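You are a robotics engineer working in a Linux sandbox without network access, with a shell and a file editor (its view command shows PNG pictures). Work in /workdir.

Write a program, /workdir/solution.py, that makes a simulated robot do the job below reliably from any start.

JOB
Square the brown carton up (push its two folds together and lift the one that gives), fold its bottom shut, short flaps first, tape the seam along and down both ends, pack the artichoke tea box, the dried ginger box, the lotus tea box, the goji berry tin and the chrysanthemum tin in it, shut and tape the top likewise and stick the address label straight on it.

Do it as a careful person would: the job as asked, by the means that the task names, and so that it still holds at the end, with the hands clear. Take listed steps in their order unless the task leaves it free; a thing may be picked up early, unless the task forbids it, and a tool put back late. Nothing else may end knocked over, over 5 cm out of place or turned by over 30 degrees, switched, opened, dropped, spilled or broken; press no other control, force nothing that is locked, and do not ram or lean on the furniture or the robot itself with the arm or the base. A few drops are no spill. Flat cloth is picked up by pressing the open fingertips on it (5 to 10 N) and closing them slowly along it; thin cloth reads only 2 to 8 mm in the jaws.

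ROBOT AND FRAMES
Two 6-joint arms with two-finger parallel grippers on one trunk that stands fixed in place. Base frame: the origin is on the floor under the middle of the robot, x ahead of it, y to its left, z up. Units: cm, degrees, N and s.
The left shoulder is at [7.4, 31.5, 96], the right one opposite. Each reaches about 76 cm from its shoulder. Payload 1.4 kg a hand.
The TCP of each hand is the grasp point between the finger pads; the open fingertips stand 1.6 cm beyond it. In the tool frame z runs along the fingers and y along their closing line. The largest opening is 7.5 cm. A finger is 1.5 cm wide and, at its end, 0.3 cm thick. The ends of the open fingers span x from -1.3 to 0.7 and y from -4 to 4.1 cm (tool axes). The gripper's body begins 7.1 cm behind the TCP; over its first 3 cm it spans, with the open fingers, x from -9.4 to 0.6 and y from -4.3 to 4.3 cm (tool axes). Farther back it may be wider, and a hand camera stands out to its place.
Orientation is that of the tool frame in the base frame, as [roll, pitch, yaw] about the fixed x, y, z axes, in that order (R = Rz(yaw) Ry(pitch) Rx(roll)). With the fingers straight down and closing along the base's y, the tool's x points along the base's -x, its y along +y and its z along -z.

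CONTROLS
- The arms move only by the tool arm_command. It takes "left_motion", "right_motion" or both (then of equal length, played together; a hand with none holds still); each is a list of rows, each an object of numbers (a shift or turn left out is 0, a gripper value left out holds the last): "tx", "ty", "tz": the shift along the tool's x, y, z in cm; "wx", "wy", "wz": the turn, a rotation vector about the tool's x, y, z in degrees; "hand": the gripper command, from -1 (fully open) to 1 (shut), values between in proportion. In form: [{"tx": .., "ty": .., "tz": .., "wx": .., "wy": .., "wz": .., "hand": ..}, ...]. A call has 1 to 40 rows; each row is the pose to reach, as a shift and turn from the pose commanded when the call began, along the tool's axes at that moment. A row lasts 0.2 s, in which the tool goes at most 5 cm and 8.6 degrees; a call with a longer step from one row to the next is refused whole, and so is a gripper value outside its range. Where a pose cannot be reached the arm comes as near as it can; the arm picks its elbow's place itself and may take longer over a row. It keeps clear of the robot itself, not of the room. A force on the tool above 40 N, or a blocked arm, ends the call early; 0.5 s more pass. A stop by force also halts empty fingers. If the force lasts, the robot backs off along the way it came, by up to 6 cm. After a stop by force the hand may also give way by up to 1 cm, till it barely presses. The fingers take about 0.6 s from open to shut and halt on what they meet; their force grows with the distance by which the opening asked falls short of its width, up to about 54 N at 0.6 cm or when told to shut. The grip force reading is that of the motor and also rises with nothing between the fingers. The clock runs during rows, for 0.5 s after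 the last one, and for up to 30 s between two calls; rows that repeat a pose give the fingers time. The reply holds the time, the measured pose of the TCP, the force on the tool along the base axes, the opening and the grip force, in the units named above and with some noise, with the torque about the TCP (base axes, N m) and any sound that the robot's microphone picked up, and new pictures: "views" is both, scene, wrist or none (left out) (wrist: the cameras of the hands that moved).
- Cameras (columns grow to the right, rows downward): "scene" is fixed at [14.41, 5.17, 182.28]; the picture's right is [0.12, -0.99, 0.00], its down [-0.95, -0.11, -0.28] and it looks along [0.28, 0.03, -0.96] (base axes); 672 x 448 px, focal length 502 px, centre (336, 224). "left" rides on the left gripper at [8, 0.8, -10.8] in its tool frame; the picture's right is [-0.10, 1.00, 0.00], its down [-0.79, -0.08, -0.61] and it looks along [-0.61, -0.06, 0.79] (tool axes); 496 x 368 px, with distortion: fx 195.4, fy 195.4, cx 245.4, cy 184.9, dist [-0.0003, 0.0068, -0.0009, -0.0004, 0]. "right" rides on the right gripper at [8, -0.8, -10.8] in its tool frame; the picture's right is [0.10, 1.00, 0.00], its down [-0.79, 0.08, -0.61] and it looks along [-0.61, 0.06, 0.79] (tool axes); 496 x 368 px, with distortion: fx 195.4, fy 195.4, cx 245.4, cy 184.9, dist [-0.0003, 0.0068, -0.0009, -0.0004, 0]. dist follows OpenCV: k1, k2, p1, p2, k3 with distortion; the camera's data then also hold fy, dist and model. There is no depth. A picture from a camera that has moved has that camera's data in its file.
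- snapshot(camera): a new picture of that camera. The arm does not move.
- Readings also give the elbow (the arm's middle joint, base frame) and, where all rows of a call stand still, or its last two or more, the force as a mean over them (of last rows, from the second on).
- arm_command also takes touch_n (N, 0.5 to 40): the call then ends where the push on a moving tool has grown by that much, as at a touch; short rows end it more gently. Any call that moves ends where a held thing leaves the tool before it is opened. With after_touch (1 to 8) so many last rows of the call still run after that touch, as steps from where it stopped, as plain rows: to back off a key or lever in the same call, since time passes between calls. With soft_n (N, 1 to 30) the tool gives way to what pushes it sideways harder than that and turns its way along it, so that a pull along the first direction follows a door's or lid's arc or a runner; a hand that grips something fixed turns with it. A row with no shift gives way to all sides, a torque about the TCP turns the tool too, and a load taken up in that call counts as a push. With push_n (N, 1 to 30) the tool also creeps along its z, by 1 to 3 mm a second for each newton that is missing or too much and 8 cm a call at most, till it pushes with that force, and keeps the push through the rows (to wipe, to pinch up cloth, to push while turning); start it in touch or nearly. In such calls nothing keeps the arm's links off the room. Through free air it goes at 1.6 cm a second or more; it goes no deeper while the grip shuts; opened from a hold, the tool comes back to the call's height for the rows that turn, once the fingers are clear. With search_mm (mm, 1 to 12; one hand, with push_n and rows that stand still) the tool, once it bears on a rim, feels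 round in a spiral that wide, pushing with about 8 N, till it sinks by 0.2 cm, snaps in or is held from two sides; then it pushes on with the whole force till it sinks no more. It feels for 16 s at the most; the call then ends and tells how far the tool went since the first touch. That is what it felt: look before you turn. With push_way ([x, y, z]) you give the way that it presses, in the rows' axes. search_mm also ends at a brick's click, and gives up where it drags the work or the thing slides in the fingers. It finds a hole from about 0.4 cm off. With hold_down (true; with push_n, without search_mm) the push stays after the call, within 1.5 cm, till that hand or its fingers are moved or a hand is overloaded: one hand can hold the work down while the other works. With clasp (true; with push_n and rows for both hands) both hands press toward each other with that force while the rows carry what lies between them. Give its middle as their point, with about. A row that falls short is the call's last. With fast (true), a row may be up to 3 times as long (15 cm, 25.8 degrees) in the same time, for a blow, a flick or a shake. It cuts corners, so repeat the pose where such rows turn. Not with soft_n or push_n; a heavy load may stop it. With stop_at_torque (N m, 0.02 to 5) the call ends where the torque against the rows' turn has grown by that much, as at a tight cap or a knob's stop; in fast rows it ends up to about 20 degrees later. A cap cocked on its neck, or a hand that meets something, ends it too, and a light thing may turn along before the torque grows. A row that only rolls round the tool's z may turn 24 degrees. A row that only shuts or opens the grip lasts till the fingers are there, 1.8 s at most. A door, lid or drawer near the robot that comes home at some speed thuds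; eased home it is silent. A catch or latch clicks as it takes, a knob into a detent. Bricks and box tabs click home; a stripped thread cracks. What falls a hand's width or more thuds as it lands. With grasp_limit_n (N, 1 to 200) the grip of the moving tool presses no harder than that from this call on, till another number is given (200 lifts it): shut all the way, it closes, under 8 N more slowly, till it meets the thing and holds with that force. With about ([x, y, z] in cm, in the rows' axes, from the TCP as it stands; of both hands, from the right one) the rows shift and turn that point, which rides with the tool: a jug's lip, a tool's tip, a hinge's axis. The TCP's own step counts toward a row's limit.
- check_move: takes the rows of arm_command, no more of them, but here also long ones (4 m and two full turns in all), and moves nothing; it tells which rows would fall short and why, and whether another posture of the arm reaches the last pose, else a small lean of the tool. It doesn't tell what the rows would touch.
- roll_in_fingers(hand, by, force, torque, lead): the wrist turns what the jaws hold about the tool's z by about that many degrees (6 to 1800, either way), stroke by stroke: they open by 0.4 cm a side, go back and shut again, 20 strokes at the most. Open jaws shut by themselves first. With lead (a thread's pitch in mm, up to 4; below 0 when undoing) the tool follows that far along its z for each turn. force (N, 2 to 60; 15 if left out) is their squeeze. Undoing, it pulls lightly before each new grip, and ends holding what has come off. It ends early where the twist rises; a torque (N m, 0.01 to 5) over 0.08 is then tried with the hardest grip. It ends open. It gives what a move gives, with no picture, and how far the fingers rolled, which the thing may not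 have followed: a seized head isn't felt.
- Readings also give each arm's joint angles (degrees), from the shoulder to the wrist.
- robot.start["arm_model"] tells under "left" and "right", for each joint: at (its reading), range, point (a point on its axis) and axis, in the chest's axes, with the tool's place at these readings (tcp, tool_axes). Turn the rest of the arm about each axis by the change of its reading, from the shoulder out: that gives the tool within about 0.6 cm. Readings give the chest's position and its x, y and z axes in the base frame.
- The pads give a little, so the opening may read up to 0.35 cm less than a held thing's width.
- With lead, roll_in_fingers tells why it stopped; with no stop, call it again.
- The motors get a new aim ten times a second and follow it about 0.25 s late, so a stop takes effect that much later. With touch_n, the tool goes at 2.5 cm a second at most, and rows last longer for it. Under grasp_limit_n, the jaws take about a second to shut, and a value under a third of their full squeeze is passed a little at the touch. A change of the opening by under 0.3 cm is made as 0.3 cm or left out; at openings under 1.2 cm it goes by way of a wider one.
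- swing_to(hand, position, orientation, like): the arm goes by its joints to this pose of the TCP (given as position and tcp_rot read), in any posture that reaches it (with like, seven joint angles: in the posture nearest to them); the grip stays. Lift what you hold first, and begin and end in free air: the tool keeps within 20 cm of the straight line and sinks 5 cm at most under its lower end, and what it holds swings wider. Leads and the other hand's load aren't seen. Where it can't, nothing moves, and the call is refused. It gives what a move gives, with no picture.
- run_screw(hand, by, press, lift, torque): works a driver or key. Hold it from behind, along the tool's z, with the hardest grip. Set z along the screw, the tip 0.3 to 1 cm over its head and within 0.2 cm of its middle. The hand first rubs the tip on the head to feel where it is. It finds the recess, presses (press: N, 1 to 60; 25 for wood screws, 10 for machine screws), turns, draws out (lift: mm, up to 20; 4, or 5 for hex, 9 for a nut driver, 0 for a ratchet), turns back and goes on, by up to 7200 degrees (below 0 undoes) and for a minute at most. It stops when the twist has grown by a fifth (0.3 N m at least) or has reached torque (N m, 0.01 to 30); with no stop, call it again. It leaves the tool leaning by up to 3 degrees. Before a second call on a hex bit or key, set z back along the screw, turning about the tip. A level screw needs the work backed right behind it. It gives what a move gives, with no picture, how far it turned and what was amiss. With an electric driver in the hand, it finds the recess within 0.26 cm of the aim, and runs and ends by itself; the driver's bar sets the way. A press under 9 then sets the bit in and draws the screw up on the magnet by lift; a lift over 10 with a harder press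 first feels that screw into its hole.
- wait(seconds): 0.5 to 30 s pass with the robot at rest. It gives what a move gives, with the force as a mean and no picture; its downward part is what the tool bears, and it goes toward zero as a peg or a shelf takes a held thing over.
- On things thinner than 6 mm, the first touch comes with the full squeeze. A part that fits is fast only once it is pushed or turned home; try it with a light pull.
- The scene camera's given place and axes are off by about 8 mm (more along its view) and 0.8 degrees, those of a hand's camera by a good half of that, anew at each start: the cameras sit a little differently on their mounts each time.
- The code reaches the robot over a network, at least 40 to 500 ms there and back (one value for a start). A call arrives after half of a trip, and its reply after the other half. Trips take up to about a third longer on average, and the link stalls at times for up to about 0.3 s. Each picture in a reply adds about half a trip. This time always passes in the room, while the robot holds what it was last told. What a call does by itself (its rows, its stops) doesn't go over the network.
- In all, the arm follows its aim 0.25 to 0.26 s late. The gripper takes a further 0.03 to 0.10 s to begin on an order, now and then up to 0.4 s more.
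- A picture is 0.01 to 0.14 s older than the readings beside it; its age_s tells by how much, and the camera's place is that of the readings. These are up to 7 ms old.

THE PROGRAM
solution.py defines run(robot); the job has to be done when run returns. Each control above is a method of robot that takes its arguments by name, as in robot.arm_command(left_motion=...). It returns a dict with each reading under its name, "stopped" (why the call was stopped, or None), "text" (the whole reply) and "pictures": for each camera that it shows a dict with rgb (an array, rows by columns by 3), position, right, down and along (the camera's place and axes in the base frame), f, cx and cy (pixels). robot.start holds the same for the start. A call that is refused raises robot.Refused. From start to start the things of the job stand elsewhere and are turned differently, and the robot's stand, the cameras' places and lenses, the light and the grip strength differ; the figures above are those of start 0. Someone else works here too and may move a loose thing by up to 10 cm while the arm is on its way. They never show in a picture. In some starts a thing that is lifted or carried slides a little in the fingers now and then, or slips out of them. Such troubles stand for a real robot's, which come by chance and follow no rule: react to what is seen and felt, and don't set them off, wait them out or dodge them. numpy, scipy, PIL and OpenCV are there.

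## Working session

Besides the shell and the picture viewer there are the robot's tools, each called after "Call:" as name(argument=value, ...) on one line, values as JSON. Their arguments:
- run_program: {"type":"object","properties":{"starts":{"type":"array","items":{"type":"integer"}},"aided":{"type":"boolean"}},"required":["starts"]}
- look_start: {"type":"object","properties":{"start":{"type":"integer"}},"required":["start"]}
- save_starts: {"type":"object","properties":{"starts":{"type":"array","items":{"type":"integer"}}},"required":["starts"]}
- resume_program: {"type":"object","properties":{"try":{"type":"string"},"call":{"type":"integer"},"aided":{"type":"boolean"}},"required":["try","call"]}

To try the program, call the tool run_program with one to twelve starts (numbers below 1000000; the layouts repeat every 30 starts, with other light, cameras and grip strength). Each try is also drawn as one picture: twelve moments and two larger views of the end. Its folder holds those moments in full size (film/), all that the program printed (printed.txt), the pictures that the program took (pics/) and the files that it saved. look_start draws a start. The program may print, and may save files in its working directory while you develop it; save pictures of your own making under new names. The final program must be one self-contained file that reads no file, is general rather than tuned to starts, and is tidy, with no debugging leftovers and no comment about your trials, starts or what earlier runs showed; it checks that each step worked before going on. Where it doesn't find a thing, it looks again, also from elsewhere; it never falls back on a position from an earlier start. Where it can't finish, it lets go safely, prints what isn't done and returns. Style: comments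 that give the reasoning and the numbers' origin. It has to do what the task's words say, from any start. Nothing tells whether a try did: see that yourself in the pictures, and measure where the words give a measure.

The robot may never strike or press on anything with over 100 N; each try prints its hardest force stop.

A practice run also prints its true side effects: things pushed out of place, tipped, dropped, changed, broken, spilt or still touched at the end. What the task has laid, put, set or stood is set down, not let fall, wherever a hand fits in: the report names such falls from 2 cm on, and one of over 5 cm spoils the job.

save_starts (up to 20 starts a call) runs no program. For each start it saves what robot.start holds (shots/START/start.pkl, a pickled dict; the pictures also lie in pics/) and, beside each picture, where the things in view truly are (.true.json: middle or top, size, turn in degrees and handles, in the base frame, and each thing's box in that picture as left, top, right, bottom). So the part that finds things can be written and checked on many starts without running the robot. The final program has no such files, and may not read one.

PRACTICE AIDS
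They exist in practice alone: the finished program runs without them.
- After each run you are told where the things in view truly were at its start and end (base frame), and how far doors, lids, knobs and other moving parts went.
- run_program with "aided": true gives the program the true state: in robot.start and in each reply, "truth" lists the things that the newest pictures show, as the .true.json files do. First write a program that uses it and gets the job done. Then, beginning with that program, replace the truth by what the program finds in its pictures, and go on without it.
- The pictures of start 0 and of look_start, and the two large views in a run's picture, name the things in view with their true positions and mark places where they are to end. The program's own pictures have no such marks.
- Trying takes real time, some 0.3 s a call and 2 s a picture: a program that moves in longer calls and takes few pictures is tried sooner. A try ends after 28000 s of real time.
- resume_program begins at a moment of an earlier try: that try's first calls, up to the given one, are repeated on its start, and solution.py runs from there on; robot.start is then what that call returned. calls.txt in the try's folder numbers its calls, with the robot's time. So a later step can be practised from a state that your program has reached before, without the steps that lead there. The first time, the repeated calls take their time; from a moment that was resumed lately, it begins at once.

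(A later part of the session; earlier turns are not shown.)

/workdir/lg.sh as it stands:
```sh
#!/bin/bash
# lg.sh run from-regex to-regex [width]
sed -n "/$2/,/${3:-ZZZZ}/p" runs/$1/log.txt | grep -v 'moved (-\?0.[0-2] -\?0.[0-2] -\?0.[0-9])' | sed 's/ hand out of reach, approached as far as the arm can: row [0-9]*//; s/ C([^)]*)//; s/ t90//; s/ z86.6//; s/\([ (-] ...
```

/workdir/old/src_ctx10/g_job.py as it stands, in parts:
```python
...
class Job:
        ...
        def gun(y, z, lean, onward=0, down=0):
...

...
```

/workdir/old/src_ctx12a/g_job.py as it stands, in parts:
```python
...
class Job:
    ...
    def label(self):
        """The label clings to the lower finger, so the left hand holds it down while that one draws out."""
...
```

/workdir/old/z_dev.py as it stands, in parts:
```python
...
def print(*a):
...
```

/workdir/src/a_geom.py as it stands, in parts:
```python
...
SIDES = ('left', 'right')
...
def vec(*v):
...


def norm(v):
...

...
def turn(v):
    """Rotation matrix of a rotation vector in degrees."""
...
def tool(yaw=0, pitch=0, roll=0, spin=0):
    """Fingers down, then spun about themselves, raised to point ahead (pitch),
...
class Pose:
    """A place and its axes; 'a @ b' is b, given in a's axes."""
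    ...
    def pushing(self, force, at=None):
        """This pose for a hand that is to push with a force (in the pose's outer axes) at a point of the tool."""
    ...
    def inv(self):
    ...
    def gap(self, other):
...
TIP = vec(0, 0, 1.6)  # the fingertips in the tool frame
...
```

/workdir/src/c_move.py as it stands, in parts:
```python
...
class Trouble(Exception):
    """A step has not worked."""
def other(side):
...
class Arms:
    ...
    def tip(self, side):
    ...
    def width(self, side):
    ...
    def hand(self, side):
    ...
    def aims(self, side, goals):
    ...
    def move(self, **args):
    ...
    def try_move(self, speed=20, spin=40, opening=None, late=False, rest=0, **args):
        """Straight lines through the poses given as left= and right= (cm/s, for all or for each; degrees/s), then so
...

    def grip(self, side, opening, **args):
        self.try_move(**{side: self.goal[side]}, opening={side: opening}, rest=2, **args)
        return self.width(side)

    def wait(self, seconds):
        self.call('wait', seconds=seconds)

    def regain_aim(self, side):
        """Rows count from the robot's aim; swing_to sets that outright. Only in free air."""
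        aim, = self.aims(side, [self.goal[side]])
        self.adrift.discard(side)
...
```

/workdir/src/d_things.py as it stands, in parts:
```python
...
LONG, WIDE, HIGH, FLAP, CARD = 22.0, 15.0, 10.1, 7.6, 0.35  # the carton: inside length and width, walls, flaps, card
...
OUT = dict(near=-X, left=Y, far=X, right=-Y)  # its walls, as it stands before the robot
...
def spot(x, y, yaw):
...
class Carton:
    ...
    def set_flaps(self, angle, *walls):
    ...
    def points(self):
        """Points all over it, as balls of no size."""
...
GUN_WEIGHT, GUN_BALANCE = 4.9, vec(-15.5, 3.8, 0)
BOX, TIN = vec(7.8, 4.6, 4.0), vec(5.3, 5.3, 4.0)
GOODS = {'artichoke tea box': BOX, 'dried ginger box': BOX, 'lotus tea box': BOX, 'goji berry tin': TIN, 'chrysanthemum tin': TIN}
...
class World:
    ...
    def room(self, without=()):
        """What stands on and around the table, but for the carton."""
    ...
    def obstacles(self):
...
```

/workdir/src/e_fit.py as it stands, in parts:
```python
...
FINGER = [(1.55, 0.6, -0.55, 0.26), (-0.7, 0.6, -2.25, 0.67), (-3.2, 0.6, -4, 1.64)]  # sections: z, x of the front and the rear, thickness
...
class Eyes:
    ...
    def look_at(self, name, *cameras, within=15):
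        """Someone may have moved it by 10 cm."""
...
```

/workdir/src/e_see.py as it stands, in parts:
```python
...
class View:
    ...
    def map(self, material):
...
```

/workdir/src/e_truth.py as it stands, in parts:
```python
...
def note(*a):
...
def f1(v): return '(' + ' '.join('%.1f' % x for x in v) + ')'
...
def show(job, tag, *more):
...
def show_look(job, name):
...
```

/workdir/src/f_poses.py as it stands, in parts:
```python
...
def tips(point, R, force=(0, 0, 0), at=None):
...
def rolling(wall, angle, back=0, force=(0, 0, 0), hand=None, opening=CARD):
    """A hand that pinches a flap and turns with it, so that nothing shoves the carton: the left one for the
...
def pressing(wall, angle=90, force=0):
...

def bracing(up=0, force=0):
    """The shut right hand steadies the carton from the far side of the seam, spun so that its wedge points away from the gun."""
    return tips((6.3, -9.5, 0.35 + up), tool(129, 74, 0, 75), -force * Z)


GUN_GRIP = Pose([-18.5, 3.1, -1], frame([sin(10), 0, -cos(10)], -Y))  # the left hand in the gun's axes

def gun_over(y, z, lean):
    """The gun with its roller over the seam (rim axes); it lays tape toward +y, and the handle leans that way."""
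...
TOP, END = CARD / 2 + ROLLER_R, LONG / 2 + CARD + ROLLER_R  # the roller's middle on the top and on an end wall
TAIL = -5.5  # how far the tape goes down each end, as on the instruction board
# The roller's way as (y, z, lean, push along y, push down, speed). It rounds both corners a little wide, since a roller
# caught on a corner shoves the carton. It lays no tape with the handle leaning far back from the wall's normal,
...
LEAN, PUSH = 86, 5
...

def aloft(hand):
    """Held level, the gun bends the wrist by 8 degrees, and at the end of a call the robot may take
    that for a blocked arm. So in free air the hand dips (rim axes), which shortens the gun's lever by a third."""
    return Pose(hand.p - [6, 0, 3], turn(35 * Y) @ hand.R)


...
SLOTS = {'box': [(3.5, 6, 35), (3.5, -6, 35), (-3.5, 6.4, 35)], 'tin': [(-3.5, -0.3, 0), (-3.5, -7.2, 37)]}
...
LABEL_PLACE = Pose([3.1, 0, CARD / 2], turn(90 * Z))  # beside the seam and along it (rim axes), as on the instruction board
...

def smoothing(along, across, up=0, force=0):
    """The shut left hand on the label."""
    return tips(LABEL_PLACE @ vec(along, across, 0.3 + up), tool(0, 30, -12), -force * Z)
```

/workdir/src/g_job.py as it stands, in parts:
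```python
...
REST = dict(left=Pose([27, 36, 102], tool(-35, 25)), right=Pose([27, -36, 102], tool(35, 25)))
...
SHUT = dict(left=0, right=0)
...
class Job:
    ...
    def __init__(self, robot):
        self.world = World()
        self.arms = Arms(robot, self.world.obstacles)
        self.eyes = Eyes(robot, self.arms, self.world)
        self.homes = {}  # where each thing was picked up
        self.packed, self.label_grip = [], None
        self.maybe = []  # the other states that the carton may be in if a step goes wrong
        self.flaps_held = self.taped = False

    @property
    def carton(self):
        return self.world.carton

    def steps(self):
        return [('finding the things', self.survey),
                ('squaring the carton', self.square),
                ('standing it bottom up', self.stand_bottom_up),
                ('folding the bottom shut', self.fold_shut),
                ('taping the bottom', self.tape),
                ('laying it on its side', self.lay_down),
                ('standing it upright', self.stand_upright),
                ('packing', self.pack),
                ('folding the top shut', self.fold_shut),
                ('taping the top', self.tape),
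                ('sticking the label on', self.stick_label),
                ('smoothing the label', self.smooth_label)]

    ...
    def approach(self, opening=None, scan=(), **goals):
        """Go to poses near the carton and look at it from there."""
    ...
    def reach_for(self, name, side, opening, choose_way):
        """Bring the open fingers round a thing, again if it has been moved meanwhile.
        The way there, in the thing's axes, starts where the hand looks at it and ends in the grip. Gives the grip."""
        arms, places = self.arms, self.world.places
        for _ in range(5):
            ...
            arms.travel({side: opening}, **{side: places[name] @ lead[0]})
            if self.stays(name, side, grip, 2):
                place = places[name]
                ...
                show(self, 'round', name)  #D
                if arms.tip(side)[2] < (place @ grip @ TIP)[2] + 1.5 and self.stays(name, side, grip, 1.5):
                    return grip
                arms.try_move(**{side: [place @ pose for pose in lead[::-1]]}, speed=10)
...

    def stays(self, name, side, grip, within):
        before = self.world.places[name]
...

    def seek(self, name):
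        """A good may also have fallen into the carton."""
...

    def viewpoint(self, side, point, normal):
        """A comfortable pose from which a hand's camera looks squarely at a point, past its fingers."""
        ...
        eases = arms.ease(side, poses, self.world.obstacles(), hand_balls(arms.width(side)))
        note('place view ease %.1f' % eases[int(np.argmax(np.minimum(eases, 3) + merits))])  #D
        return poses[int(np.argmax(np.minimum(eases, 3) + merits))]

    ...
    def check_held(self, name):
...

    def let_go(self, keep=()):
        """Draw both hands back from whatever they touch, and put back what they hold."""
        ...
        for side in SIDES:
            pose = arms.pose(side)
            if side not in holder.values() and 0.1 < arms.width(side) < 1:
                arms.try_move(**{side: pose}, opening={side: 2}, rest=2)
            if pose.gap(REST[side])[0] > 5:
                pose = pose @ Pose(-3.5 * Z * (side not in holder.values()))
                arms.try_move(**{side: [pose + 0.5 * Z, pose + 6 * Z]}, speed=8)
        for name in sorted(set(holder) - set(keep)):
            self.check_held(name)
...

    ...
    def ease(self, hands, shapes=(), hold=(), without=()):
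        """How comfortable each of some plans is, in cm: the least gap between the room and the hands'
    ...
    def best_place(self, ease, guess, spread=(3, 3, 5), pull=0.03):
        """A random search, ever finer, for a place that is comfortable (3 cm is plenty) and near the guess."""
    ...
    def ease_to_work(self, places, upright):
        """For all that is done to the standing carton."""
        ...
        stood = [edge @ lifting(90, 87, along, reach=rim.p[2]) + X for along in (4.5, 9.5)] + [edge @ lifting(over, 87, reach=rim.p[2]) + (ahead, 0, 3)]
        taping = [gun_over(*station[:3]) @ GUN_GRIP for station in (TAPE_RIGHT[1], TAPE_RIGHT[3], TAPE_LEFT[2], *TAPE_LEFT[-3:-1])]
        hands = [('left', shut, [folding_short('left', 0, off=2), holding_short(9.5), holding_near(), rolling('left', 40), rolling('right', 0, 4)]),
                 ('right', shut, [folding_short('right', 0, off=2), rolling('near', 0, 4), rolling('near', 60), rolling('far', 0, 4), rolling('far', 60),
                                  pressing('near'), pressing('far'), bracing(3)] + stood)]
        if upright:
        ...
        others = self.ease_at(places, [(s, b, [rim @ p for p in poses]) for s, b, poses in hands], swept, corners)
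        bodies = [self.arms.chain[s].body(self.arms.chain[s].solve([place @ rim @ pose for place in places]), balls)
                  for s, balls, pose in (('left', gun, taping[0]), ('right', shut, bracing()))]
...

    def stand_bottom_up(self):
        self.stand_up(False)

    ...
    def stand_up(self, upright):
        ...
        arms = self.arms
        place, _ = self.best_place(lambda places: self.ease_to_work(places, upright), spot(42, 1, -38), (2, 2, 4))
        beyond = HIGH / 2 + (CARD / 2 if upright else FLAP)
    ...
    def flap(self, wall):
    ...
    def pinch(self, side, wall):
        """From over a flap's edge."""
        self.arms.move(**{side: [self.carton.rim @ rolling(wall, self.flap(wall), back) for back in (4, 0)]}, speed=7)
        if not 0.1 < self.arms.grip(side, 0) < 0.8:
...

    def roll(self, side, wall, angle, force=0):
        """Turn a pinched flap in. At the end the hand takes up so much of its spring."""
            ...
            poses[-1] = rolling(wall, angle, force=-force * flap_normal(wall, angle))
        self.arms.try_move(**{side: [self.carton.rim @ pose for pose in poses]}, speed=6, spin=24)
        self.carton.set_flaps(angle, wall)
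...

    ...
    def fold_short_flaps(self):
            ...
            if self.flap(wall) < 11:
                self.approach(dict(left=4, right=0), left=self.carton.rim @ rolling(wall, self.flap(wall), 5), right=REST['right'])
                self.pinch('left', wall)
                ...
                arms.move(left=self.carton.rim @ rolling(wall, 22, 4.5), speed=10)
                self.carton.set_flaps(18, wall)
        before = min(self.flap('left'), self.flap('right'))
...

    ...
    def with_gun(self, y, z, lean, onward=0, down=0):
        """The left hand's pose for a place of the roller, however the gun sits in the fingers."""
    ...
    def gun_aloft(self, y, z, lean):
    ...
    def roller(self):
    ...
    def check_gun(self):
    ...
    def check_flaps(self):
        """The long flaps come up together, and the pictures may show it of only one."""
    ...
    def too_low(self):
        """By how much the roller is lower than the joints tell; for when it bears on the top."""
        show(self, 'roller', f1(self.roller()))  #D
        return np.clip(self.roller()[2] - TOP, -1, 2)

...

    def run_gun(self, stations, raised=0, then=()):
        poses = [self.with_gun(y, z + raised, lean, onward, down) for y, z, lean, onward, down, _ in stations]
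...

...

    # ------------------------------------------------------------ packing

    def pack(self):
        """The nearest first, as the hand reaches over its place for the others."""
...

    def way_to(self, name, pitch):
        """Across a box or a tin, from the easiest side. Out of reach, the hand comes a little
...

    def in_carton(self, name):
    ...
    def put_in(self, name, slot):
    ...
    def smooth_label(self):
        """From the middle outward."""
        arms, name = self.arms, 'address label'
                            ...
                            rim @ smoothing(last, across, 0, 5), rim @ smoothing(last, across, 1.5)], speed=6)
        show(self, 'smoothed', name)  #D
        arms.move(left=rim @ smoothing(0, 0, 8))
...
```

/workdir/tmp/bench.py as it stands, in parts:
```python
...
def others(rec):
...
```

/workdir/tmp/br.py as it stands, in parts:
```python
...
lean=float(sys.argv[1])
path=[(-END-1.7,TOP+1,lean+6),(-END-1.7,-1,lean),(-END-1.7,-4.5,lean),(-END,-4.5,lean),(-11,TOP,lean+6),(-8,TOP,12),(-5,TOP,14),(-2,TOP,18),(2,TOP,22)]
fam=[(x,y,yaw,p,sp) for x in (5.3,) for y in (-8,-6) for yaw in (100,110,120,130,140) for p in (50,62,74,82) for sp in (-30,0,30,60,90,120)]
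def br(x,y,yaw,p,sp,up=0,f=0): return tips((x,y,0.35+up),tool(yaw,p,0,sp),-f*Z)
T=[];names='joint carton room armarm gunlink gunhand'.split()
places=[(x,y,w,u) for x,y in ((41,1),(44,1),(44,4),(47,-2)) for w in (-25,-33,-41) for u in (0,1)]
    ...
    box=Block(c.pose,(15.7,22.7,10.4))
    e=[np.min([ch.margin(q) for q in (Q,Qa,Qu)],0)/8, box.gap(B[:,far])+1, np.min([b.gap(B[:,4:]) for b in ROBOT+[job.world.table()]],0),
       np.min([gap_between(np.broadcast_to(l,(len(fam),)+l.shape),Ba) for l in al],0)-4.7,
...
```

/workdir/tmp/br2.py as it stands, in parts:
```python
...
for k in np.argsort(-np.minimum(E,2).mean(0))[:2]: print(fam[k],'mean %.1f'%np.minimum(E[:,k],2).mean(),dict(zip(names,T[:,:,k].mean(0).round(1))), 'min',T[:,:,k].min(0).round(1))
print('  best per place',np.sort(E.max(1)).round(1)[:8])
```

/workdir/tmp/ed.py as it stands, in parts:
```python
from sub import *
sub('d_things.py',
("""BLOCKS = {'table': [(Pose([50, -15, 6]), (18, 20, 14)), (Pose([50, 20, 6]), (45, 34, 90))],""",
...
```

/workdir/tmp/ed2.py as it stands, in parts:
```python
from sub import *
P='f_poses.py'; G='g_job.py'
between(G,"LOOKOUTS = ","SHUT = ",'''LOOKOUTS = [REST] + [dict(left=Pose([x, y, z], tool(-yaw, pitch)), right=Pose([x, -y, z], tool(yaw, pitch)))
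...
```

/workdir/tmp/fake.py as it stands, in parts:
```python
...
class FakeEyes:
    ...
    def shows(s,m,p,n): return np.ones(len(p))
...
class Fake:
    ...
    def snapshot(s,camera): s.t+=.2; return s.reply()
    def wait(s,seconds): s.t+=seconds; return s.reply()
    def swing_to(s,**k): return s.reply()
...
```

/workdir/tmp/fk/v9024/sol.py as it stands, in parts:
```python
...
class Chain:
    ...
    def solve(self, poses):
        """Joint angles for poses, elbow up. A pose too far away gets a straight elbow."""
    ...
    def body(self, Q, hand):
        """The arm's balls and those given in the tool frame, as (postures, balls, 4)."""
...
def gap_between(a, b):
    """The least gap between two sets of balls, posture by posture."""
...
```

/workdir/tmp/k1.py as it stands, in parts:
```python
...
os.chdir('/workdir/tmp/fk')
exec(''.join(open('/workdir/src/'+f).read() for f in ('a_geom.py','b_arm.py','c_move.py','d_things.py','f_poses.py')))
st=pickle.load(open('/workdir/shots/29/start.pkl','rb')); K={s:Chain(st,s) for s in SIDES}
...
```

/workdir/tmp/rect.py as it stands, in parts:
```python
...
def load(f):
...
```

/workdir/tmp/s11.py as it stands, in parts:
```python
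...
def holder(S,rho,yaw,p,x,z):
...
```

View /workdir/tmp/a.png

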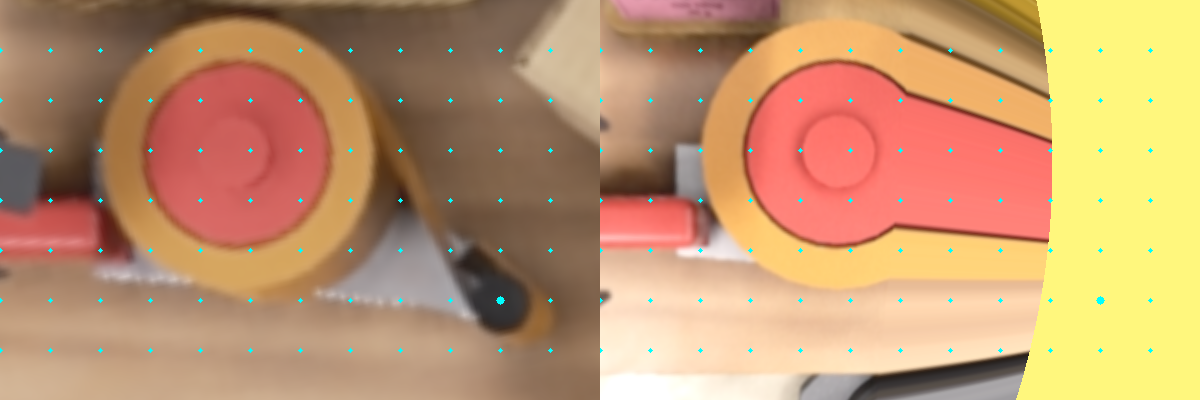

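```bash
cd /workdir/tmp; python3 - <<'E'
s=open('br.py').read()
s=s.replace(",(-11,TOP,lean+6),(-8,TOP,12),(-5,TOP,14),(-2,TOP,18),(2,TOP,22)]",",(-10.4,TOP,lean+4)]+[(y,TOP,14) for y in (-8,-5,-2,2) if len(sys.argv)>4]")
s=s[:s.index('fam=')]+"fam=[(float(sys.argv[2]),float(sys.argv[3]),yaw,p,sp) for yaw in (100,108,116,124,132,140,150) for p in (40,50,58,64,70,76,82) for sp in (-30,-15,0,15,30,45,60,75,90,120,150)]\n"+s[s.index('def br('):s.index('k0=')]
s=s.replace("box.gap(B[:,far])+1","np.minimum(box.gap(B[:,far])+1,SL)").replace("[:8]","[:3]")
s=s.replace("T=[];names","""sec=FINGER+[(-6.3,.6,-8,3.2)]
pts=np.vstack([np.linspace((a[1],s*a[3],a[0]),(b[1],s*b[3],b[0]),6) for a,b in zip(sec,sec[1:]) for s in (1,-1)]+[np.linspace((a[2],0,a[0]),(b[2],0,b[0]),6) for a,b in zip(sec,sec[1:])])
def slope(f):
    p=br(*f)@pts; tip=p[[0,6,36]]; low=tip[tip[:,2].argmin()]; d=np.linalg.norm(p[:,:2]-low[:2],axis=1); m=(d>1.5)&(p[:,0]<8.3)&(p[:,1]>-11.9)
    return np.degrees(np.arctan2(p[m,2]-low[2],d[m])).min()/4
SL=np.array([slope(f) for f in fam])
T=[];names""")
s+="print('  best per place',np.sort(E.max(1)).round(1)[:8])\n"
open('br3.py','w').write(s)
E
for a in "3.5 -7" "2 -7.5" "3.5 -8.5" "5.3 -8 t"; do python3 br3.py 8 $a | sed 's/np.float64//g; s/[(){}'"'"']//g'; done
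```

```text
3.5, -7.0, 124, 76, 15 mean 0.9 joint: 1.9, carton: 1.9, room: 7.2, armarm: 1.6, gunlink: 2.9, gunhand: 1.6 min [ 0.1  1.9  3.5 -0.6  1.4  1.5]
3.5, -7.0, 116, 76, 30 mean 0.9 joint: 2.6, carton: 1.1, room: 8.1, armarm: 2.4, gunlink: 2.0, gunhand: 1.0 min [ 1.6  1.1  4.4 -0.4  1.2  1. ]
3.5, -7.0, 116, 70, 45 mean 0.8 joint: 3.1, carton: 1.8, room: 10.8, armarm: 1.4, gunlink: 2.4, gunhand: 1.4 min [ 2.3  1.8  7.4 -1.   1.3  1.4]
  best per place [0.4 0.7 0.7 0.7 1.  1.  1.  1. ]
2.0, -7.5, 124, 76, 45 mean 0.2 joint: 1.9, carton: 0.4, room: 9.4, armarm: 1.5, gunlink: 2.8, gunhand: 0.3 min [ 0.4  0.4  5.8 -0.9  0.9  0.3]
2.0, -7.5, 116, 76, 60 mean 0.1 joint: 2.5, carton: 0.1, room: 10.3, armarm: 2.6, gunlink: 2.0, gunhand: 0.1 min [ 1.5  0.1  7.6 -0.1  0.9  0.1]
2.0, -7.5, 132, 70, 75 mean 0.1 joint: 1.7, carton: 0.8, room: 12.7, armarm: 0.6, gunlink: 3.8, gunhand: 0.8 min [-3.7  0.8  9.6 -1.6 -1.2  0.7]
  best per place [-0.1  0.1  0.1  0.1  0.1  0.2  0.3  0.3]
3.5, -8.5, 116, 70, 60 mean 1.2 joint: 3.0, carton: 2.0, room: 11.5, armarm: 2.7, gunlink: 3.5, gunhand: 1.2 min [2.3 2.  8.4 0.4 2.2 1.2]
3.5, -8.5, 124, 70, 60 mean 1.1 joint: 2.4, carton: 1.8, room: 12.2, armarm: 2.1, gunlink: 4.5, gunhand: 1.3 min [-0.1  1.8  9.1 -0.   1.8  1.3]
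3.5, -8.5, 124, 76, 30 mean 1.1 joint: 1.7, carton: 1.5, room: 8.1, armarm: 2.5, gunlink: 3.9, gunhand: 1.2 min [-0.8  1.5  4.4  0.4  2.   1.1]
  best per place [0.8 1.  1.1 1.1 1.2 1.2 1.2 1.2]
5.3, -8.0, 108, 70, 45 mean 1.9 joint: 3.6, carton: 2.3, room: 10.6, armarm: 3.2, gunlink: 3.0, gunhand: 2.0 min [2.5 2.3 7.4 0.9 2.  2. ]
5.3, -8.0, 116, 76, 15 mean 1.8 joint: 2.4, carton: 2.4, room: 7.3, armarm: 3.4, gunlink: 3.3, gunhand: 2.3 min [1.5 2.4 3.5 0.9 2.6 2.3]
5.3, -8.0, 116, 70, 45 mean 1.8 joint: 2.9, carton: 2.2, room: 10.9, armarm: 2.6, gunlink: 4.2, gunhand: 2.5 min [2.3 2.2 7.4 0.5 2.7 2.4]
  best per place [1.5 1.5 1.5 1.6 1.9 2.  2.  2. ]
```

```bash
cd /workdir; ./lg.sh 033_start36 '^== 2' '^== 4' 150 | grep -E 'see carton|TROUBLE|>>|^==' | sed -E 's/q0.[0-9]+\/[0-9]+ +([0-9]\/[0-9] )?//' | cut -c1-130; echo; ./lg.sh 033_start35 '^== 6' '^== 10' 150 | grep -E 'see carton|^==' | sed -E 's/ +see carton q0.[0-9]+\/[0-9]+ +([0-9]\/[0-9] )?//; s/ sh.*//; s/: call.*//' | tr '\n' ' '; echo;  ./lg.sh 033_start47 '^== 3' '^== 4' 150 | grep -E 'TROUBLE|>>' | cut -c1-150
```

```text
== 2 standing it bottom up: call 69, clock 100, cpu 31.3
73  see carton (40.9 9.3 -3.0) sh90 f[2,2,-2,0] D(.5 -.2 -1.0) t0 
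83  see carton (41.9 3.7 -28.9) sh81 f[-1,1,-4,-2] D(.4 .0 -1.1) bbf=-6 bw=100
== 3 folding the bottom shut: call 84, clock 124, cpu 36.6
88  see carton (41.8 3.6 -29.3) sh82 f[-1,1,-4,-1] D(.4 .1 -.7) bbf=-6 bw=100
98  see carton (41.0 4.1 -23.4) sh84 f[-1,0,-5,17] D(.4 .1 -.6) bbf=-6 bw=96 rbf=16
108  see carton (41.7 3.5 -18.8) sh85 f[-1,16,-4,17] D(.4 .1 -1.2) bbf=-6 lbf=16 bw=95 rbf=16
119  see carton (41.4 3.4 -18.9) sh87 f[-1,74,-9,79] D(.4 .1 -1.1) bbf=-9 lbf=74 rbf=80
136  see carton (42.1 3.6 -19.2) sh88 f[90,90,-9,90] D(.5 .2 -.8) bbf=-9
147  see carton (41.8 3.7 -18.6) sh88 f[90,90,88,90] D(.4 .2 -1.4) 
== 4 taping the bottom: call 148, clock 224, cpu 56.7

== 6 standing it upright 189(49.4 -1.9 -18.4) 199(42.4 3.1 -28.9) == 7 packing 213(42.4 3.3 -29.3) 233(43.0 3.2 -29.5) 254(42.4 3.4 -30.3) 274(42.8 3.1 -29.9) 294(42.2 3.3 -31.4) == 8 folding the top 306(42.2 3.6 -32.6) 316(43.0 3.4 -35.6) 326(42.7 3.7 -38.9) 335(42.5 3.7 -38.6) 352(42.7 2.9 -39.5) 363(42.6 2.9 -38.3) == 9 taping the top 376(42.6 2.9 -38.1) 384(42.7 3.0 -39.2) 388(42.8 3.1 -39.1) 409(42.7 3.1 -39.1) 417(42.7 3.0 -39.2) 421(42.6 2.9 -39.4) 433(42.7 3.2 -38.8) 454(42.6 3.0 -39.1) == 10 sticking the label on 
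```

```bash
cd /workdir; python3 - <<'E'
import json,numpy as np
for d in map(json.loads,open('runs/033_start32/dat.jsonl')):
    if 'r' in d and 158<=d['n']<=167 and d['control']!='snapshot':
        r=d['r']; print(d['n'],d['control'],'%.1f'%r['clock'],np.round(r['left_joint angles']).astype(int)[[0,1,3,4,5,6]],r['left_position'],r['left_tcp_rot'],r['left_wrist_force'],(r['stopped'] or '')[:40],[e[:150] for e in d['extra']])
E
grep -h -E 'stopped in row' runs/033*/log.txt runs/031*/log.txt | grep -c 'force on'; python3 - <<'E'
import pickle,glob
s=pickle.load(open(sorted(glob.glob('/workdir/shots/*/start.pkl'))[0],'rb')); print(s['arm_model']['left']['range'])
E
```

```text
158 arm_command 326.1 [  7  51  54  55  37 -81] [58.29, 12.63, 92.1] [159.8, 52.5, 72.1] [-8.0, -0.2, -1.7]  []
163 arm_command 334.0 [  4  59  23  70  37 -86] [62.6, 15.07, 99.87] [142.6, 48.0, 59.0] [-17.6, -1.8, -8.8]  ["left hand out of reach, approached as far as the arm can: row 7 (row 7: the arm can't take that pose from this posture; short by 1.4 cm and 0.0 degree"]
164 arm_command 335.1 [  4  63  30  66  37 -86] [62.81, 14.96, 93.58] [149.9, 49.8, 64.3] [-19.4, 0.0, -9.0] stopped in row 2 (left hand): the force  []
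165 swing_to 336.6 [  4  64  31  65  37 -86] [62.41, 14.99, 91.91] [153.4, 50.4, 67.1] [1.0, 0.5, -0.3]  []
166 swing_to 337.7 [  4  63  31  65  37 -86] [62.44, 14.99, 91.95] [153.3, 50.4, 67.1] [2.2, 0.2, -0.9]  []
167 arm_command 340.9 [-20 -21 112  69  68 -56] [28.46, 35.27, 102.47] [174.6, 28.3, 139.1] [1.0, 0.9, 3.1]  []
3
[[-148.0, 173.0], [-88.0, 118.0], [0.0, 0.0], [2.0, 175.0], [-88.0, 88.0], [2.0, 178.0], [-118.0, 118.0]]
```

```bash
cd /workdir; python3 - <<'E'
import re
def sub(f,a,b,n=1):
    s=open('src/'+f).read(); assert s.count(a)>=1,(f,a[:60]); open('src/'+f,'w').write(s.replace(a,b) if n==0 else s.replace(a,b,n))
def between(f,a,b,new):
    s=open('src/'+f).read(); i=s.index(a); j=s.index(b,i); open('src/'+f,'w').write(s[:i]+new+s[j:])
between('f_poses.py','def bracing(','GUN_GRIP =','''# The right hand holds the carton against the gun by friction. Near a corner it would be a mere pivot, so it presses
# as nearly in line with the roller as there is room for, and pushes a little against it: (x, y, push along y).
BRACES = dict(right=(3.8, -7.5, -2), top=(5.5, -8, 0), left=(0.5, -7, 3))


def bracing(stretch, up=0, force=0):
    """The shut hand comes from the far side of the seam, spun so that its wedge points away from the gun."""
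    x, y, against = BRACES[stretch]
    return tips((x, y, 0.35 + up), tool(116, 70, 0, 45), (0, against * bool(force), -force))


''')
between('f_poses.py',"# The roller's way as",'def aloft(','''# The roller's way as (y, z, lean, push along y, push down, speed). So soft an arm cannot press round a corner, so the
# roller takes both in the air. The blade cuts if the handle leans far back from the normal of what the roller bears on,
# so the gun lies down before the left corner. It leans over the right corner as far as its side plate allows.
def tape_way(A=8, P=5.5, LEAN=86, PUSH=7, WIDE_=1.2, tilt=False):
    global TAPE_RIGHT, TAPE_TOP, TAPE_LEFT
    TAPE_RIGHT = [(-LONG / 2, TOP + 2.5, 12, 0, 0, 16), (-END - 2, TOP + 1.5, A, 0, 0, 10), (-END - 2, TAIL + 1, A, 0, 0, 12),
                  (-END, TAIL + 1, A, 0, 0, 3), (-END, TAIL + 1, A, P, 0, 4), (-END, -0.8, A, P, 0, 4),
                  (0.6 - END, TOP + 1.2, A, 0, 0, 5), (-10.4, TOP + 1, 10, 0, 0, 6), (-10, TOP, 10, 0, 6, 5)]
    TAPE_TOP = [(-5, TOP, 12, 1, 6, 5), (2, TOP, 22, 1, 6, 6), (5, TOP, 36, 1, 6, 8), (8, TOP, 52, 0.5, 6, 8)]
    TAPE_LEFT = [(9, TOP, 68, 0, 5, 8), (10, TOP, 76, 0, 0, 8), (END + WIDE_, TOP, LEAN - 2, 0, 0, 8), (END + WIDE_, -1.2, LEAN, 0, 0, 8),
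                 (END, -1.2, LEAN, -PUSH, 0, 5), (END, TAIL, LEAN, -PUSH, 1.5, 4), (END, TAIL - 0.2, LEAN, -PUSH, 1.5, 0.5),
                 *([(END, TAIL, 48, -4, 1, 8), (END + 2.5, TAIL, 45, 0, 0, 8)] if tilt else [(END + 2.5, TAIL, LEAN, 0, 0, 8)]), (END + 3, 7, 45, 0, 0, 16)]


tape_way()


''')
between('f_poses.py','def smoothing(','    return tips(LABEL_PLACE @ vec(along','''DABS = [(3, 0), (0, 0), (-4.3, 0), (-4.3, 2.4), (0, 2.4), (4.3, 2.4), (4.3, -2.4), (0, -2.4), (-4.3, -2.4)]  # from the middle outward


def smoothing(along, across, up=0, force=0):
    """The shut left hand on the label."""
''')
sub('d_things.py','''    @property
    def floor(self):''','''    def rim_at(self, wall):
        """The rim's axes as one wall has them: an end wall turns with the shear."""
        middle = Pose(OUT[wall] * LONG / 2)
        return self.rim @ middle @ Pose(R=turn((self.shear - 90) * (wall in SIDES) * Z)) @ middle.inv()

    @property
    def floor(self):''')
between('c_move.py','    def grip(self','    def wait(','''    def grip(self, side, opening, **args):
        """Under a force limit the fingers creep, so this waits till they are there or stand still."""
        for _ in range(5):
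            before = self.width(side)
            self.try_move(**{side: self.goal[side]}, opening={side: opening}, rest=2, **args)
            if min(abs(self.width(side) - before) - 0.1, abs(self.width(side) - opening) - 0.5) < 0:
                break
        return self.width(side)

''')
g='g_job.py'
sub(g,"self.packed, self.label_grip = [], None","self.packed, self.label_grip, self.site = [], None, None")
sub(g,"('packing', self.pack),","*[('packing', self.pack_next)] * len(GOODS),")
sub(g,'''if self.stays(name, side, grip, 2):''','''if self.shift_of(name, side, grip) < 2:''')
sub(g,'''                if arms.tip(side)[2] < (place @ grip @ TIP)[2] + 1.5 and self.stays(name, side, grip, 1.5):
''','''                # Between the fingers it may hardly show; then the grip will tell.
                if arms.tip(side)[2] < (place @ grip @ TIP)[2] + 1.5 and not self.shift_of(name, side, grip) > 1.5:
''')
between(g,'    def stays(self','    def seek(','''    def shift_of(self, name, side, grip):
        """How far a thing is from where it was last seen, with 6 degrees as 1 cm; NaN if it does not show."""
        before = self.world.places[name]
        found = self.eyes.look_at(name, 'scene', side)
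        show_look(self, name)  #D
        far, round_ = (before @ grip).gap(self.world.places[name] @ grip)
        return max(far, round_ / 6) if found else math.nan

''')
sub(g,"return poses[int(np.argmax(np.minimum(eases, 3) + merits))]","return poses[int(np.argmax(np.minimum(eases, 4) + merits))]")
sub(g,"        note('place view ease %.1f' % eases[int(np.argmax(np.minimum(eases, 3) + merits))])  #D\n","")
between(g,"            if pose.gap(REST[side])[0] > 5:","        for name in sorted(set(holder)",'''            self.draw_back(side)
''')
sub(g,'''    def let_go(self, keep=()):''','''    def draw_back(self, side):
        """Out of touch: along the fingers and up, as far as there is room for that."""
        arms, pose = self.arms, self.arms.pose(side)
        if min(block.gap(arms.balls(side, pose)[0, 4:]) for block in self.world.obstacles()) < 2:
            backs = (0,) if side in self.world.holder.values() else (3.5, 0)
            ways = [[pose @ Pose(-back * Z) + rise * Z for rise in (0.5, up)] for up in (6, 3) for back in backs]
            eases = arms.ease(side, [way[-1] for way in ways], self.world.room(), arms.hand(side))
            arms.try_move(**{side: ways[int(np.argmax(np.minimum(eases, 0.5)))]}, speed=8)

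    def let_go(self, keep=()):''')
sub(g,'''            pose = arms.pose(side)
            if side not in holder.values() and 0.1 < arms.width(side) < 1:
                arms.try_move(**{side: pose}, opening={side: 2}, rest=2)
''','''            if side not in holder.values() and 0.1 < arms.width(side) < 1:
                arms.try_move(**{side: arms.pose(side)}, opening={side: 2}, rest=2)
''')
sub(g,"taping = [gun_over(*station[:3]) @ GUN_GRIP for station in (TAPE_RIGHT[1], TAPE_RIGHT[3], TAPE_LEFT[2], *TAPE_LEFT[-3:-1])]",
 "taping = [(gun_over(*station[:3]) @ GUN_GRIP).pushing(GUN_WEIGHT * Z) for station in (*TAPE_RIGHT[1:3], *TAPE_LEFT[2:4], TAPE_LEFT[6], TAPE_LEFT[-2])]")
sub(g,"pressing('near'), pressing('far'), bracing(3)] + stood)]","pressing('near'), pressing('far'), bracing('top', 3), bracing('left', 3)] + stood)]")
between(g,"        bodies = [self.arms.chain[s].body","    def stand_bottom_up",'''        # At the right end the arms come near each other. The robot judges that by their aims, and wants 4.7 cm between these balls.
        bodies = [self.arms.chain[s].body(self.arms.chain[s].solve(self.arms.aims(s, [place @ rim @ pose for place in places])), balls)
                  for s, balls, pose in (('left', shut, taping[1]), ('right', shut, bracing('right', 0, 10)))]
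        return np.min([with_gun, others, gap_between(*bodies) - 4.7], axis=0)

''')
sub(g,"        place, _ = self.best_place(lambda places: self.ease_to_work(places, upright), spot(42, 1, -38), (2, 2, 4))","        place = self.site = self.best_place(lambda places: self.ease_to_work(places, upright), spot(42, 1, -37), (2, 2, 4))[0]")
sub(g,"self.arms.move(**{side: [self.carton.rim @ rolling(wall, self.flap(wall), back)","self.arms.move(**{side: [self.carton.rim_at(wall) @ rolling(wall, self.flap(wall), back)")
sub(g,"self.arms.try_move(**{side: [self.carton.rim @ pose for pose in poses]}, speed=6, spin=24)","self.arms.try_move(**{side: [self.carton.rim_at(wall) @ pose for pose in poses]}, speed=6, spin=24)")
between(g,"                self.approach(dict(left=4, right=0), left=self.carton.rim @ rolling(wall","                self.carton.set_flaps(18, wall)",'''                self.approach(dict(left=4, right=0), left=self.carton.rim_at(wall) @ rolling(wall, self.flap(wall), 5), right=REST['right'])
                self.pinch('left', wall)
                self.carton.place = self.site  # the flap is a handle by which to put it back where there is most room
                rim = self.carton.rim_at(wall)
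                arms.try_move(left=rim @ rolling(wall, self.flap(wall)), speed=5, spin=15)
                self.roll('left', wall, 40)
                arms.move(left=[rim @ rolling(wall, angle) for angle in (31, 22)], speed=8, spin=30)
                arms.grip('left', 2.5)
                arms.move(left=rim @ rolling(wall, 22, 4.5), speed=10)
''')
between(g,"    def run_gun(self","    # ------------------------------------------------------------ packing",'''    def run_gun(self, stations, raised=0):
        poses = [self.with_gun(y, z + raised, lean, onward, down) for y, z, lean, onward, down, _ in stations]
        last = [self.gun_aloft(END - 2, TOP + 4, 25)] * (stations is TAPE_LEFT)
        return self.arms.try_move(left=poses + last, speed=[station[-1] for station in stations] + [16] * len(last))

    def brace(self, before, stretch):
        way = [bracing(before), bracing(before, 1.5)] if before else []
        way += [bracing(stretch, 1.2), bracing(stretch, -0.3), bracing(stretch, 0, 10)]
        self.arms.move(right=[self.carton.rim @ pose for pose in way], speed=7)

    def lay_strip(self):
        """The first two stretches end with the roller on the top, which then bears the gun."""
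        arms, before, raised = self.arms, None, 0
        self.approach(dict(right=0), left=self.gun_aloft(-3, TOP + 4, 12), right=self.carton.rim @ bracing('right', 3))
        self.check_gun()
        for stretch, stations in dict(right=TAPE_RIGHT, top=TAPE_TOP, left=TAPE_LEFT).items():
            self.brace(before, stretch)
            done, before = self.run_gun(stations, raised), stretch
            show(self, 'ran ' + stretch, f1(self.roller()))  #D
            self.check_held('tape gun')
            if not done or self.roller()[2] < TOP - 1.8:
                arms.try_move(left=[arms.pose('left') + 12 * Z, self.gun_aloft(0, TOP + 6, 20)], speed=10)  # tears the tape off
                raise Trouble('the roller has left its way')
            raised = raised or self.too_low()
        arms.move(right=[self.carton.rim @ bracing('left', up) for up in (0, 3)], speed=8)

    def check_tape(self):
        """In turn each hand looks at its end wall; the scene camera sees the top past one or the other."""
        top, tails = np.array([(x, y, CARD / 2) for x in (-0.8, 0.8) for y in range(-10, 11, 2)]), []
        seam = np.full(len(top), np.nan)
        for side in ('right', 'left'):
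            wall, rim = OUT[side] * (LONG / 2 + CARD), self.carton.rim
            self.approach(SHUT, ['near', 'far'], **{**REST, side: self.viewpoint(side, rim @ (wall - 2 * Z), rim.R @ OUT[side])})
            self.check_flaps()
            rim = self.carton.rim
            seam = np.fmax(seam, self.eyes.shows('orange', rim @ top, Z))
            tails.append(self.eyes.shows('orange', rim @ (wall + [(x, 0, -z) for x in (-0.6, 0.6) for z in (1, 2, 3)]), rim.R @ OUT[side]))
            note('  tail', side, ''.join('?' if v != v else '%d' % min(9, v * 10) for v in self.eyes.shows('orange', rim @ (wall + [(0, 0, -z) for z in np.arange(0.5, 8, 0.5)]), rim.R @ OUT[side])))  #D
        note('tape', *[''.join('?' if v != v else '%d' % min(9, v * 10) for v in like) for like in (seam, *tails[::-1])])  #D
        return all((like < 0.3).mean() < 0.15 for like in (seam, *tails))

''')
sub(g,'''        show(self, 'roller', f1(self.roller()))  #D
''','')
between(g,"    def pack(self):","    def way_to(self",'''    def pack_next(self):
        """The nearest first, as the hand reaches over its place for the others."""
        shoulder, places = self.arms.chain['left'].points[0], self.world.places
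        self.taped = False
        name = min((name for name in GOODS if name not in self.packed), key=lambda name: norm(places[name].p - shoulder))
        if not self.in_carton(name):
            self.put_in(name, SLOTS['box' if GOODS[name] is BOX else 'tin'][sum(GOODS[other] is GOODS[name] for other in self.packed)])
        self.packed.append(name)
        del places[name]  # from here on it is hidden

''')
between(g,'        """From the middle outward."""',"        show(self, 'smoothed'",'''        """By dabs: a rubbing fingertip would drag the carton along."""
        arms, name = self.arms, 'address label'
        self.approach(SHUT, left=self.carton.rim @ smoothing(3, 0, 5), right=REST['right'])
        rim = self.carton.rim
        arms.move(left=[rim @ smoothing(*dab, up, force) for dab in DABS for up, force in ((1.2, 0), (0, 6), (0, 6), (1.2, 0))], speed=8)
''')
E
grep -n "packed\b" src/*.py | cut -c1-140; cat tmp/x.py; cat fk.sh; cat tmp/smoke.py; sed -n 1,200p tmp/fake.py 2>/dev/null | head -90
```

```text
src/g_job.py:20:        self.packed, self.label_grip, self.site = [], None, None
src/g_job.py:715:        name = min((name for name in GOODS if name not in self.packed), key=lambda name: norm(places[name].p - shoulder))
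src/g_job.py:717:            self.put_in(name, SLOTS['box' if GOODS[name] is BOX else 'tin'][sum(GOODS[other] is GOODS[name] for other in se
src/g_job.py:718:        self.packed.append(name)
LIMIT=1200
ATTEMPTS=4
#!/bin/bash
cd /workdir; (python3 tmp/fake.py $1 -v > tmp/f1.txt 2>&1 &  python3 tmp/fake.py $2 -v > tmp/f2.txt 2>&1; wait); cat tmp/f1.txt tmp/f2.txt | grep -E "^[0-9]+ t|Error|Trouble|line " | sed 's/fold_long_f/FL/g; s/put_in/PI/g; s/put_gun_bac/PG/g; s/push_folds/PF/g; s/ [A-Za-z]*:arms=[2-9][.0-9]*//g; s/ PI:l.\(10x10x6\|8x5x4\)=0[.0-9]*//g' | cut -c1-${3:-250}
exec(open('/workdir/tmp/sol.py').read()); exec(open('/workdir/tmp/rp.py').read())
import traceback
R='031_start24'
for step in range(int(sys.argv[1]),12,2):
    try: st=state(R,step)
    except Exception: print(step,'no state'); continue
    job=resumed_job(Replay(R,st['n'],st['n']+45),st)
    try: job.attempt(job.steps()[step][1]); print(step,'done')
    except (Done,Trouble) as e: print(step,type(e).__name__,e)
    except Exception: print(step,traceback.format_exc()[-400:])
"""offline stand-in: python tmp/fake.py STARTS [-v]: kinematics + clearance only"""
import sys,pickle,json,os,glob,importlib.util,numpy as np,re
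d='/workdir/tmp/fk/%d'%os.getpid(); os.makedirs(d,exist_ok=True); os.chdir(d)
sp=importlib.util.spec_from_file_location('sol','/workdir/solution.py'); S=importlib.util.module_from_spec(sp); sp.loader.exec_module(S)
from scipy.spatial.transform import Rotation
S.STIFFNESS=S.STIFFNESS*1e4
class Refused(Exception): pass
def truth(n):
    L=lambda k:{t['name']:t for f in sorted(glob.glob('/workdir/shots/%d/pics/000_*.true.json'%k)) for t in json.load(open(f))['things']}
    T,N=L(n),L(29); sh=np.round((np.array(T['lotus tea box']['centre'])-N['lotus tea box']['centre'])/5)*5 if n not in(2,24) else np.array([-5*(n==2),0,0])
    for k in('red tape gun','brown carton',*S.GOODS):
        if k not in T: T[k]=dict(N[k],centre=(N[k]['centre']+sh).tolist())
    T['back wall']=dict(name='back wall',now=178)
    return [t for k,t in T.items() if not k.startswith('brown carton ')]
class FakeEyes:
    def __init__(s,robot,arms,world):
        s.arms,s.world,s.seen=arms,world,{}; s.T={t['name']:t for t in robot.start['truth']}
        s.mount={h:arms.read[h].inv()@S.View(h,robot.start['pictures'][h]).read for h in S.SIDES}
    def survey(s):
        S.DEV['T']=dict(s.T); w=s.world; P=w.places
        for k in S.LOOSE: P[k]=S.thing_truth(k)
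        P['address label']=S.Pose(P['address label'].p,S.turn(S.wrap(S.yaw_of(P['address label']),180)*S.Z)); P['label feeder']=P['address label']@S.FEEDER_PLACE
        P['table']=S.spot(*(np.round((P['tape gun'].p[:2]-[34.4,14.9])/5)*5+[29.9,47.5]),0); P['instruction board']=P['table']@S.Pose([37.8,-55.1,0])
        w.carton=S.carton_truth(S.Carton(S.spot(42,-6,0))); S.DEV['T']={}; return []
    def look_at_carton(s,*a,**k): s.arms.robot.t+=2; return True
    look_at=look_at_held=look_at_carton
    def doubt(s,*a,**k): pass
    save=restore=doubt
    place=S.Eyes.place
    def shows(s,m,p,n): return np.ones(len(p))
    def sure(s,n): return True
    def take(s,*a): pass
S.Eyes=FakeEyes; S.show_look=S.film=lambda *a:None; S.pack_state=lambda j:None; S.ATTEMPTS=1
class Fake:
    Refused=Refused; FAKE=1
    def __init__(s,n):
        s.start=pickle.load(open('/workdir/shots/%d/start.pkl'%n,'rb')); s.start['truth']=truth(n)
        s.K={h:S.Chain(s.start,h) for h in S.SIDES}; s.T={h:s.K[h].pose(np.array(s.start[h+'_joint angles'])[S.JOINTS]) for h in S.SIDES}; s.w={h:7.5 for h in S.SIDES}; s.t=0
        s.T={h:S.Pose(s.start[h+'_position'],Rotation.from_euler('xyz',s.start[h+'_tcp_rot'],degrees=True).as_matrix()) for h in S.SIDES}
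    def reply(s,text='',stopped=None):
        r=dict(s.start,text=text,stopped=stopped,clock=s.t); r.pop('truth')
        for h in S.SIDES:
            T=s.T[h]; r[h+'_position']=T.p.tolist(); r[h+'_tcp_rot']=Rotation.from_matrix(T.R).as_euler('xyz',degrees=True).tolist(); r[h+'_joint angles']=np.insert(s.K[h].solve([T])[0],2,0).tolist(); r[h+'_width']=s.w[h]
        return r
    def snapshot(s,camera): s.t+=.2; return s.reply()
    def wait(s,seconds): s.t+=seconds; return s.reply()
    def swing_to(s,**k): return s.reply()
    def arm_command(s,left_motion=None,right_motion=None,**kw):
        M={h:m for h,m in(('left',left_motion),('right',right_motion)) if m}; n=len(next(iter(M.values()))); W={}; B={}; w=s.job.world
        f=sys._getframe(); names=[]
        while f: names.append((f.f_code.co_name,f.f_lineno,f.f_locals)); f=f.f_back
        top=[x for x in names if x[2].get('self') is s.job][0]; travel=any(x[0]=='travel' for x in names)
        for h in S.SIDES:
            P=[s.T[h]@S.Pose([r['tx'],r['ty'],r['tz']],S.turn([r['wx'],r['wy'],r['wz']])) for r in M[h]] if h in M else [s.T[h]]*n
            for a,b in zip([s.T[h]]+P,P):
                dd,an=a.gap(b)
                if dd>5 or an>8.6: raise Refused('long row %s %.1f %.1f'%(h,dd,an))
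            s.T[h]=P[-1]
            if h in M and 'hand' in M[h][-1]:
                s.w[h]=(1-M[h][-1]['hand'])*3.75
                if s.w[h]==0 and not travel: s.w[h]={'stand_up':.3,'pinch':.3,'take_gun':2.2,'put_in':S.GRIPPED.get(top[2].get('name')),'take_label':.02}.get(top[0],0)
            Q=s.K[h].solve(P); B[h]=s.K[h].body(Q,np.vstack([S.hand_balls(s.w[h]),s.job.arms.held[h]]))
            if h not in M: continue
            m=np.minimum(Q-s.K[h].low,s.K[h].high-Q).min(0); W['%s j%d'%(h[0],m.argmin()+1)]=(m.min(),4)
            near=[] if travel else {'put_in':[top[2].get('name')],'put_back':[top[2].get('name')],'take_gun':['tape gun'],'reach_for':[top[2].get('name'),'label feeder'],'take_label':['address label','label feeder'],'stick_label':['address label'],'smooth_label':['address label']}.get(top[0],[])
            for b in w.room(without=near): W['%s %s'%(h[0],'x'.join('%.0f'%v for v in b.half*2))]=min(W.get('%s %s'%(h[0],'x'.join('%.0f'%v for v in b.half*2)),(99,0)),(b.gap(B[h][:,4:]).min(),.5))
            if w.carton:
                W[h[0]+' table']=(w.table().gap(B[h][:,4:]).min(),1 if travel else -1.6)
                if travel: W[h[0]+' carton']=(min(b.gap(B[h][:,4:]).min() for b in w.carton.plates().values()),1)
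        W['arms']=(S.gap_between(B['left'],B['right']).min(),3)
        s.t+=.2*n+.8; bad=' '.join('%s=%.1f'%(k,v) for k,(v,lim) in W.items() if v<lim)
        return s.reply('CLEAR %s:%d%s '%(top[0],top[1],'T'*travel)+bad if bad else '')
if __name__=='__main__':
    for n in eval('[%s]'%sys.argv[1]) if ':' not in sys.argv[1] else range(*map(int,sys.argv[1].split(':'))):
        f=Fake(n); S._LOG.seek(0); S._LOG.truncate(); S.DEV.update(n=0,T={})
        try: S.run(f)
        finally:
            L=open('log.txt').read().split('\n'); worst={}
            if '-v' in sys.argv: print('\n'.join(l for l in L if re.search('CLEAR|place|==|route|grasp|TROUBLE',l)))
            for a in L:
                m=re.search(r'CLEAR (\w+):\d+(T?) (.*)',a)
                for k,v in re.findall(r'([a-z]+ ?[\w]*)=(-?[\d.]+)',m[3]) if m else []: key=m[1][:11]+m[2]+':'+k.replace(' ','.'); worst[key]=min(worst.get(key,99),float(v))
            print(n,'t%.0f'%f.t,'E',*[l.split('ease ')[1] for l in L if l.startswith('place')],'G',*[l.split('ease ')[1] for l in L if l.startswith('grasp')],*['%s=%.1f'%k for k in worst.items()],flush=True)
```

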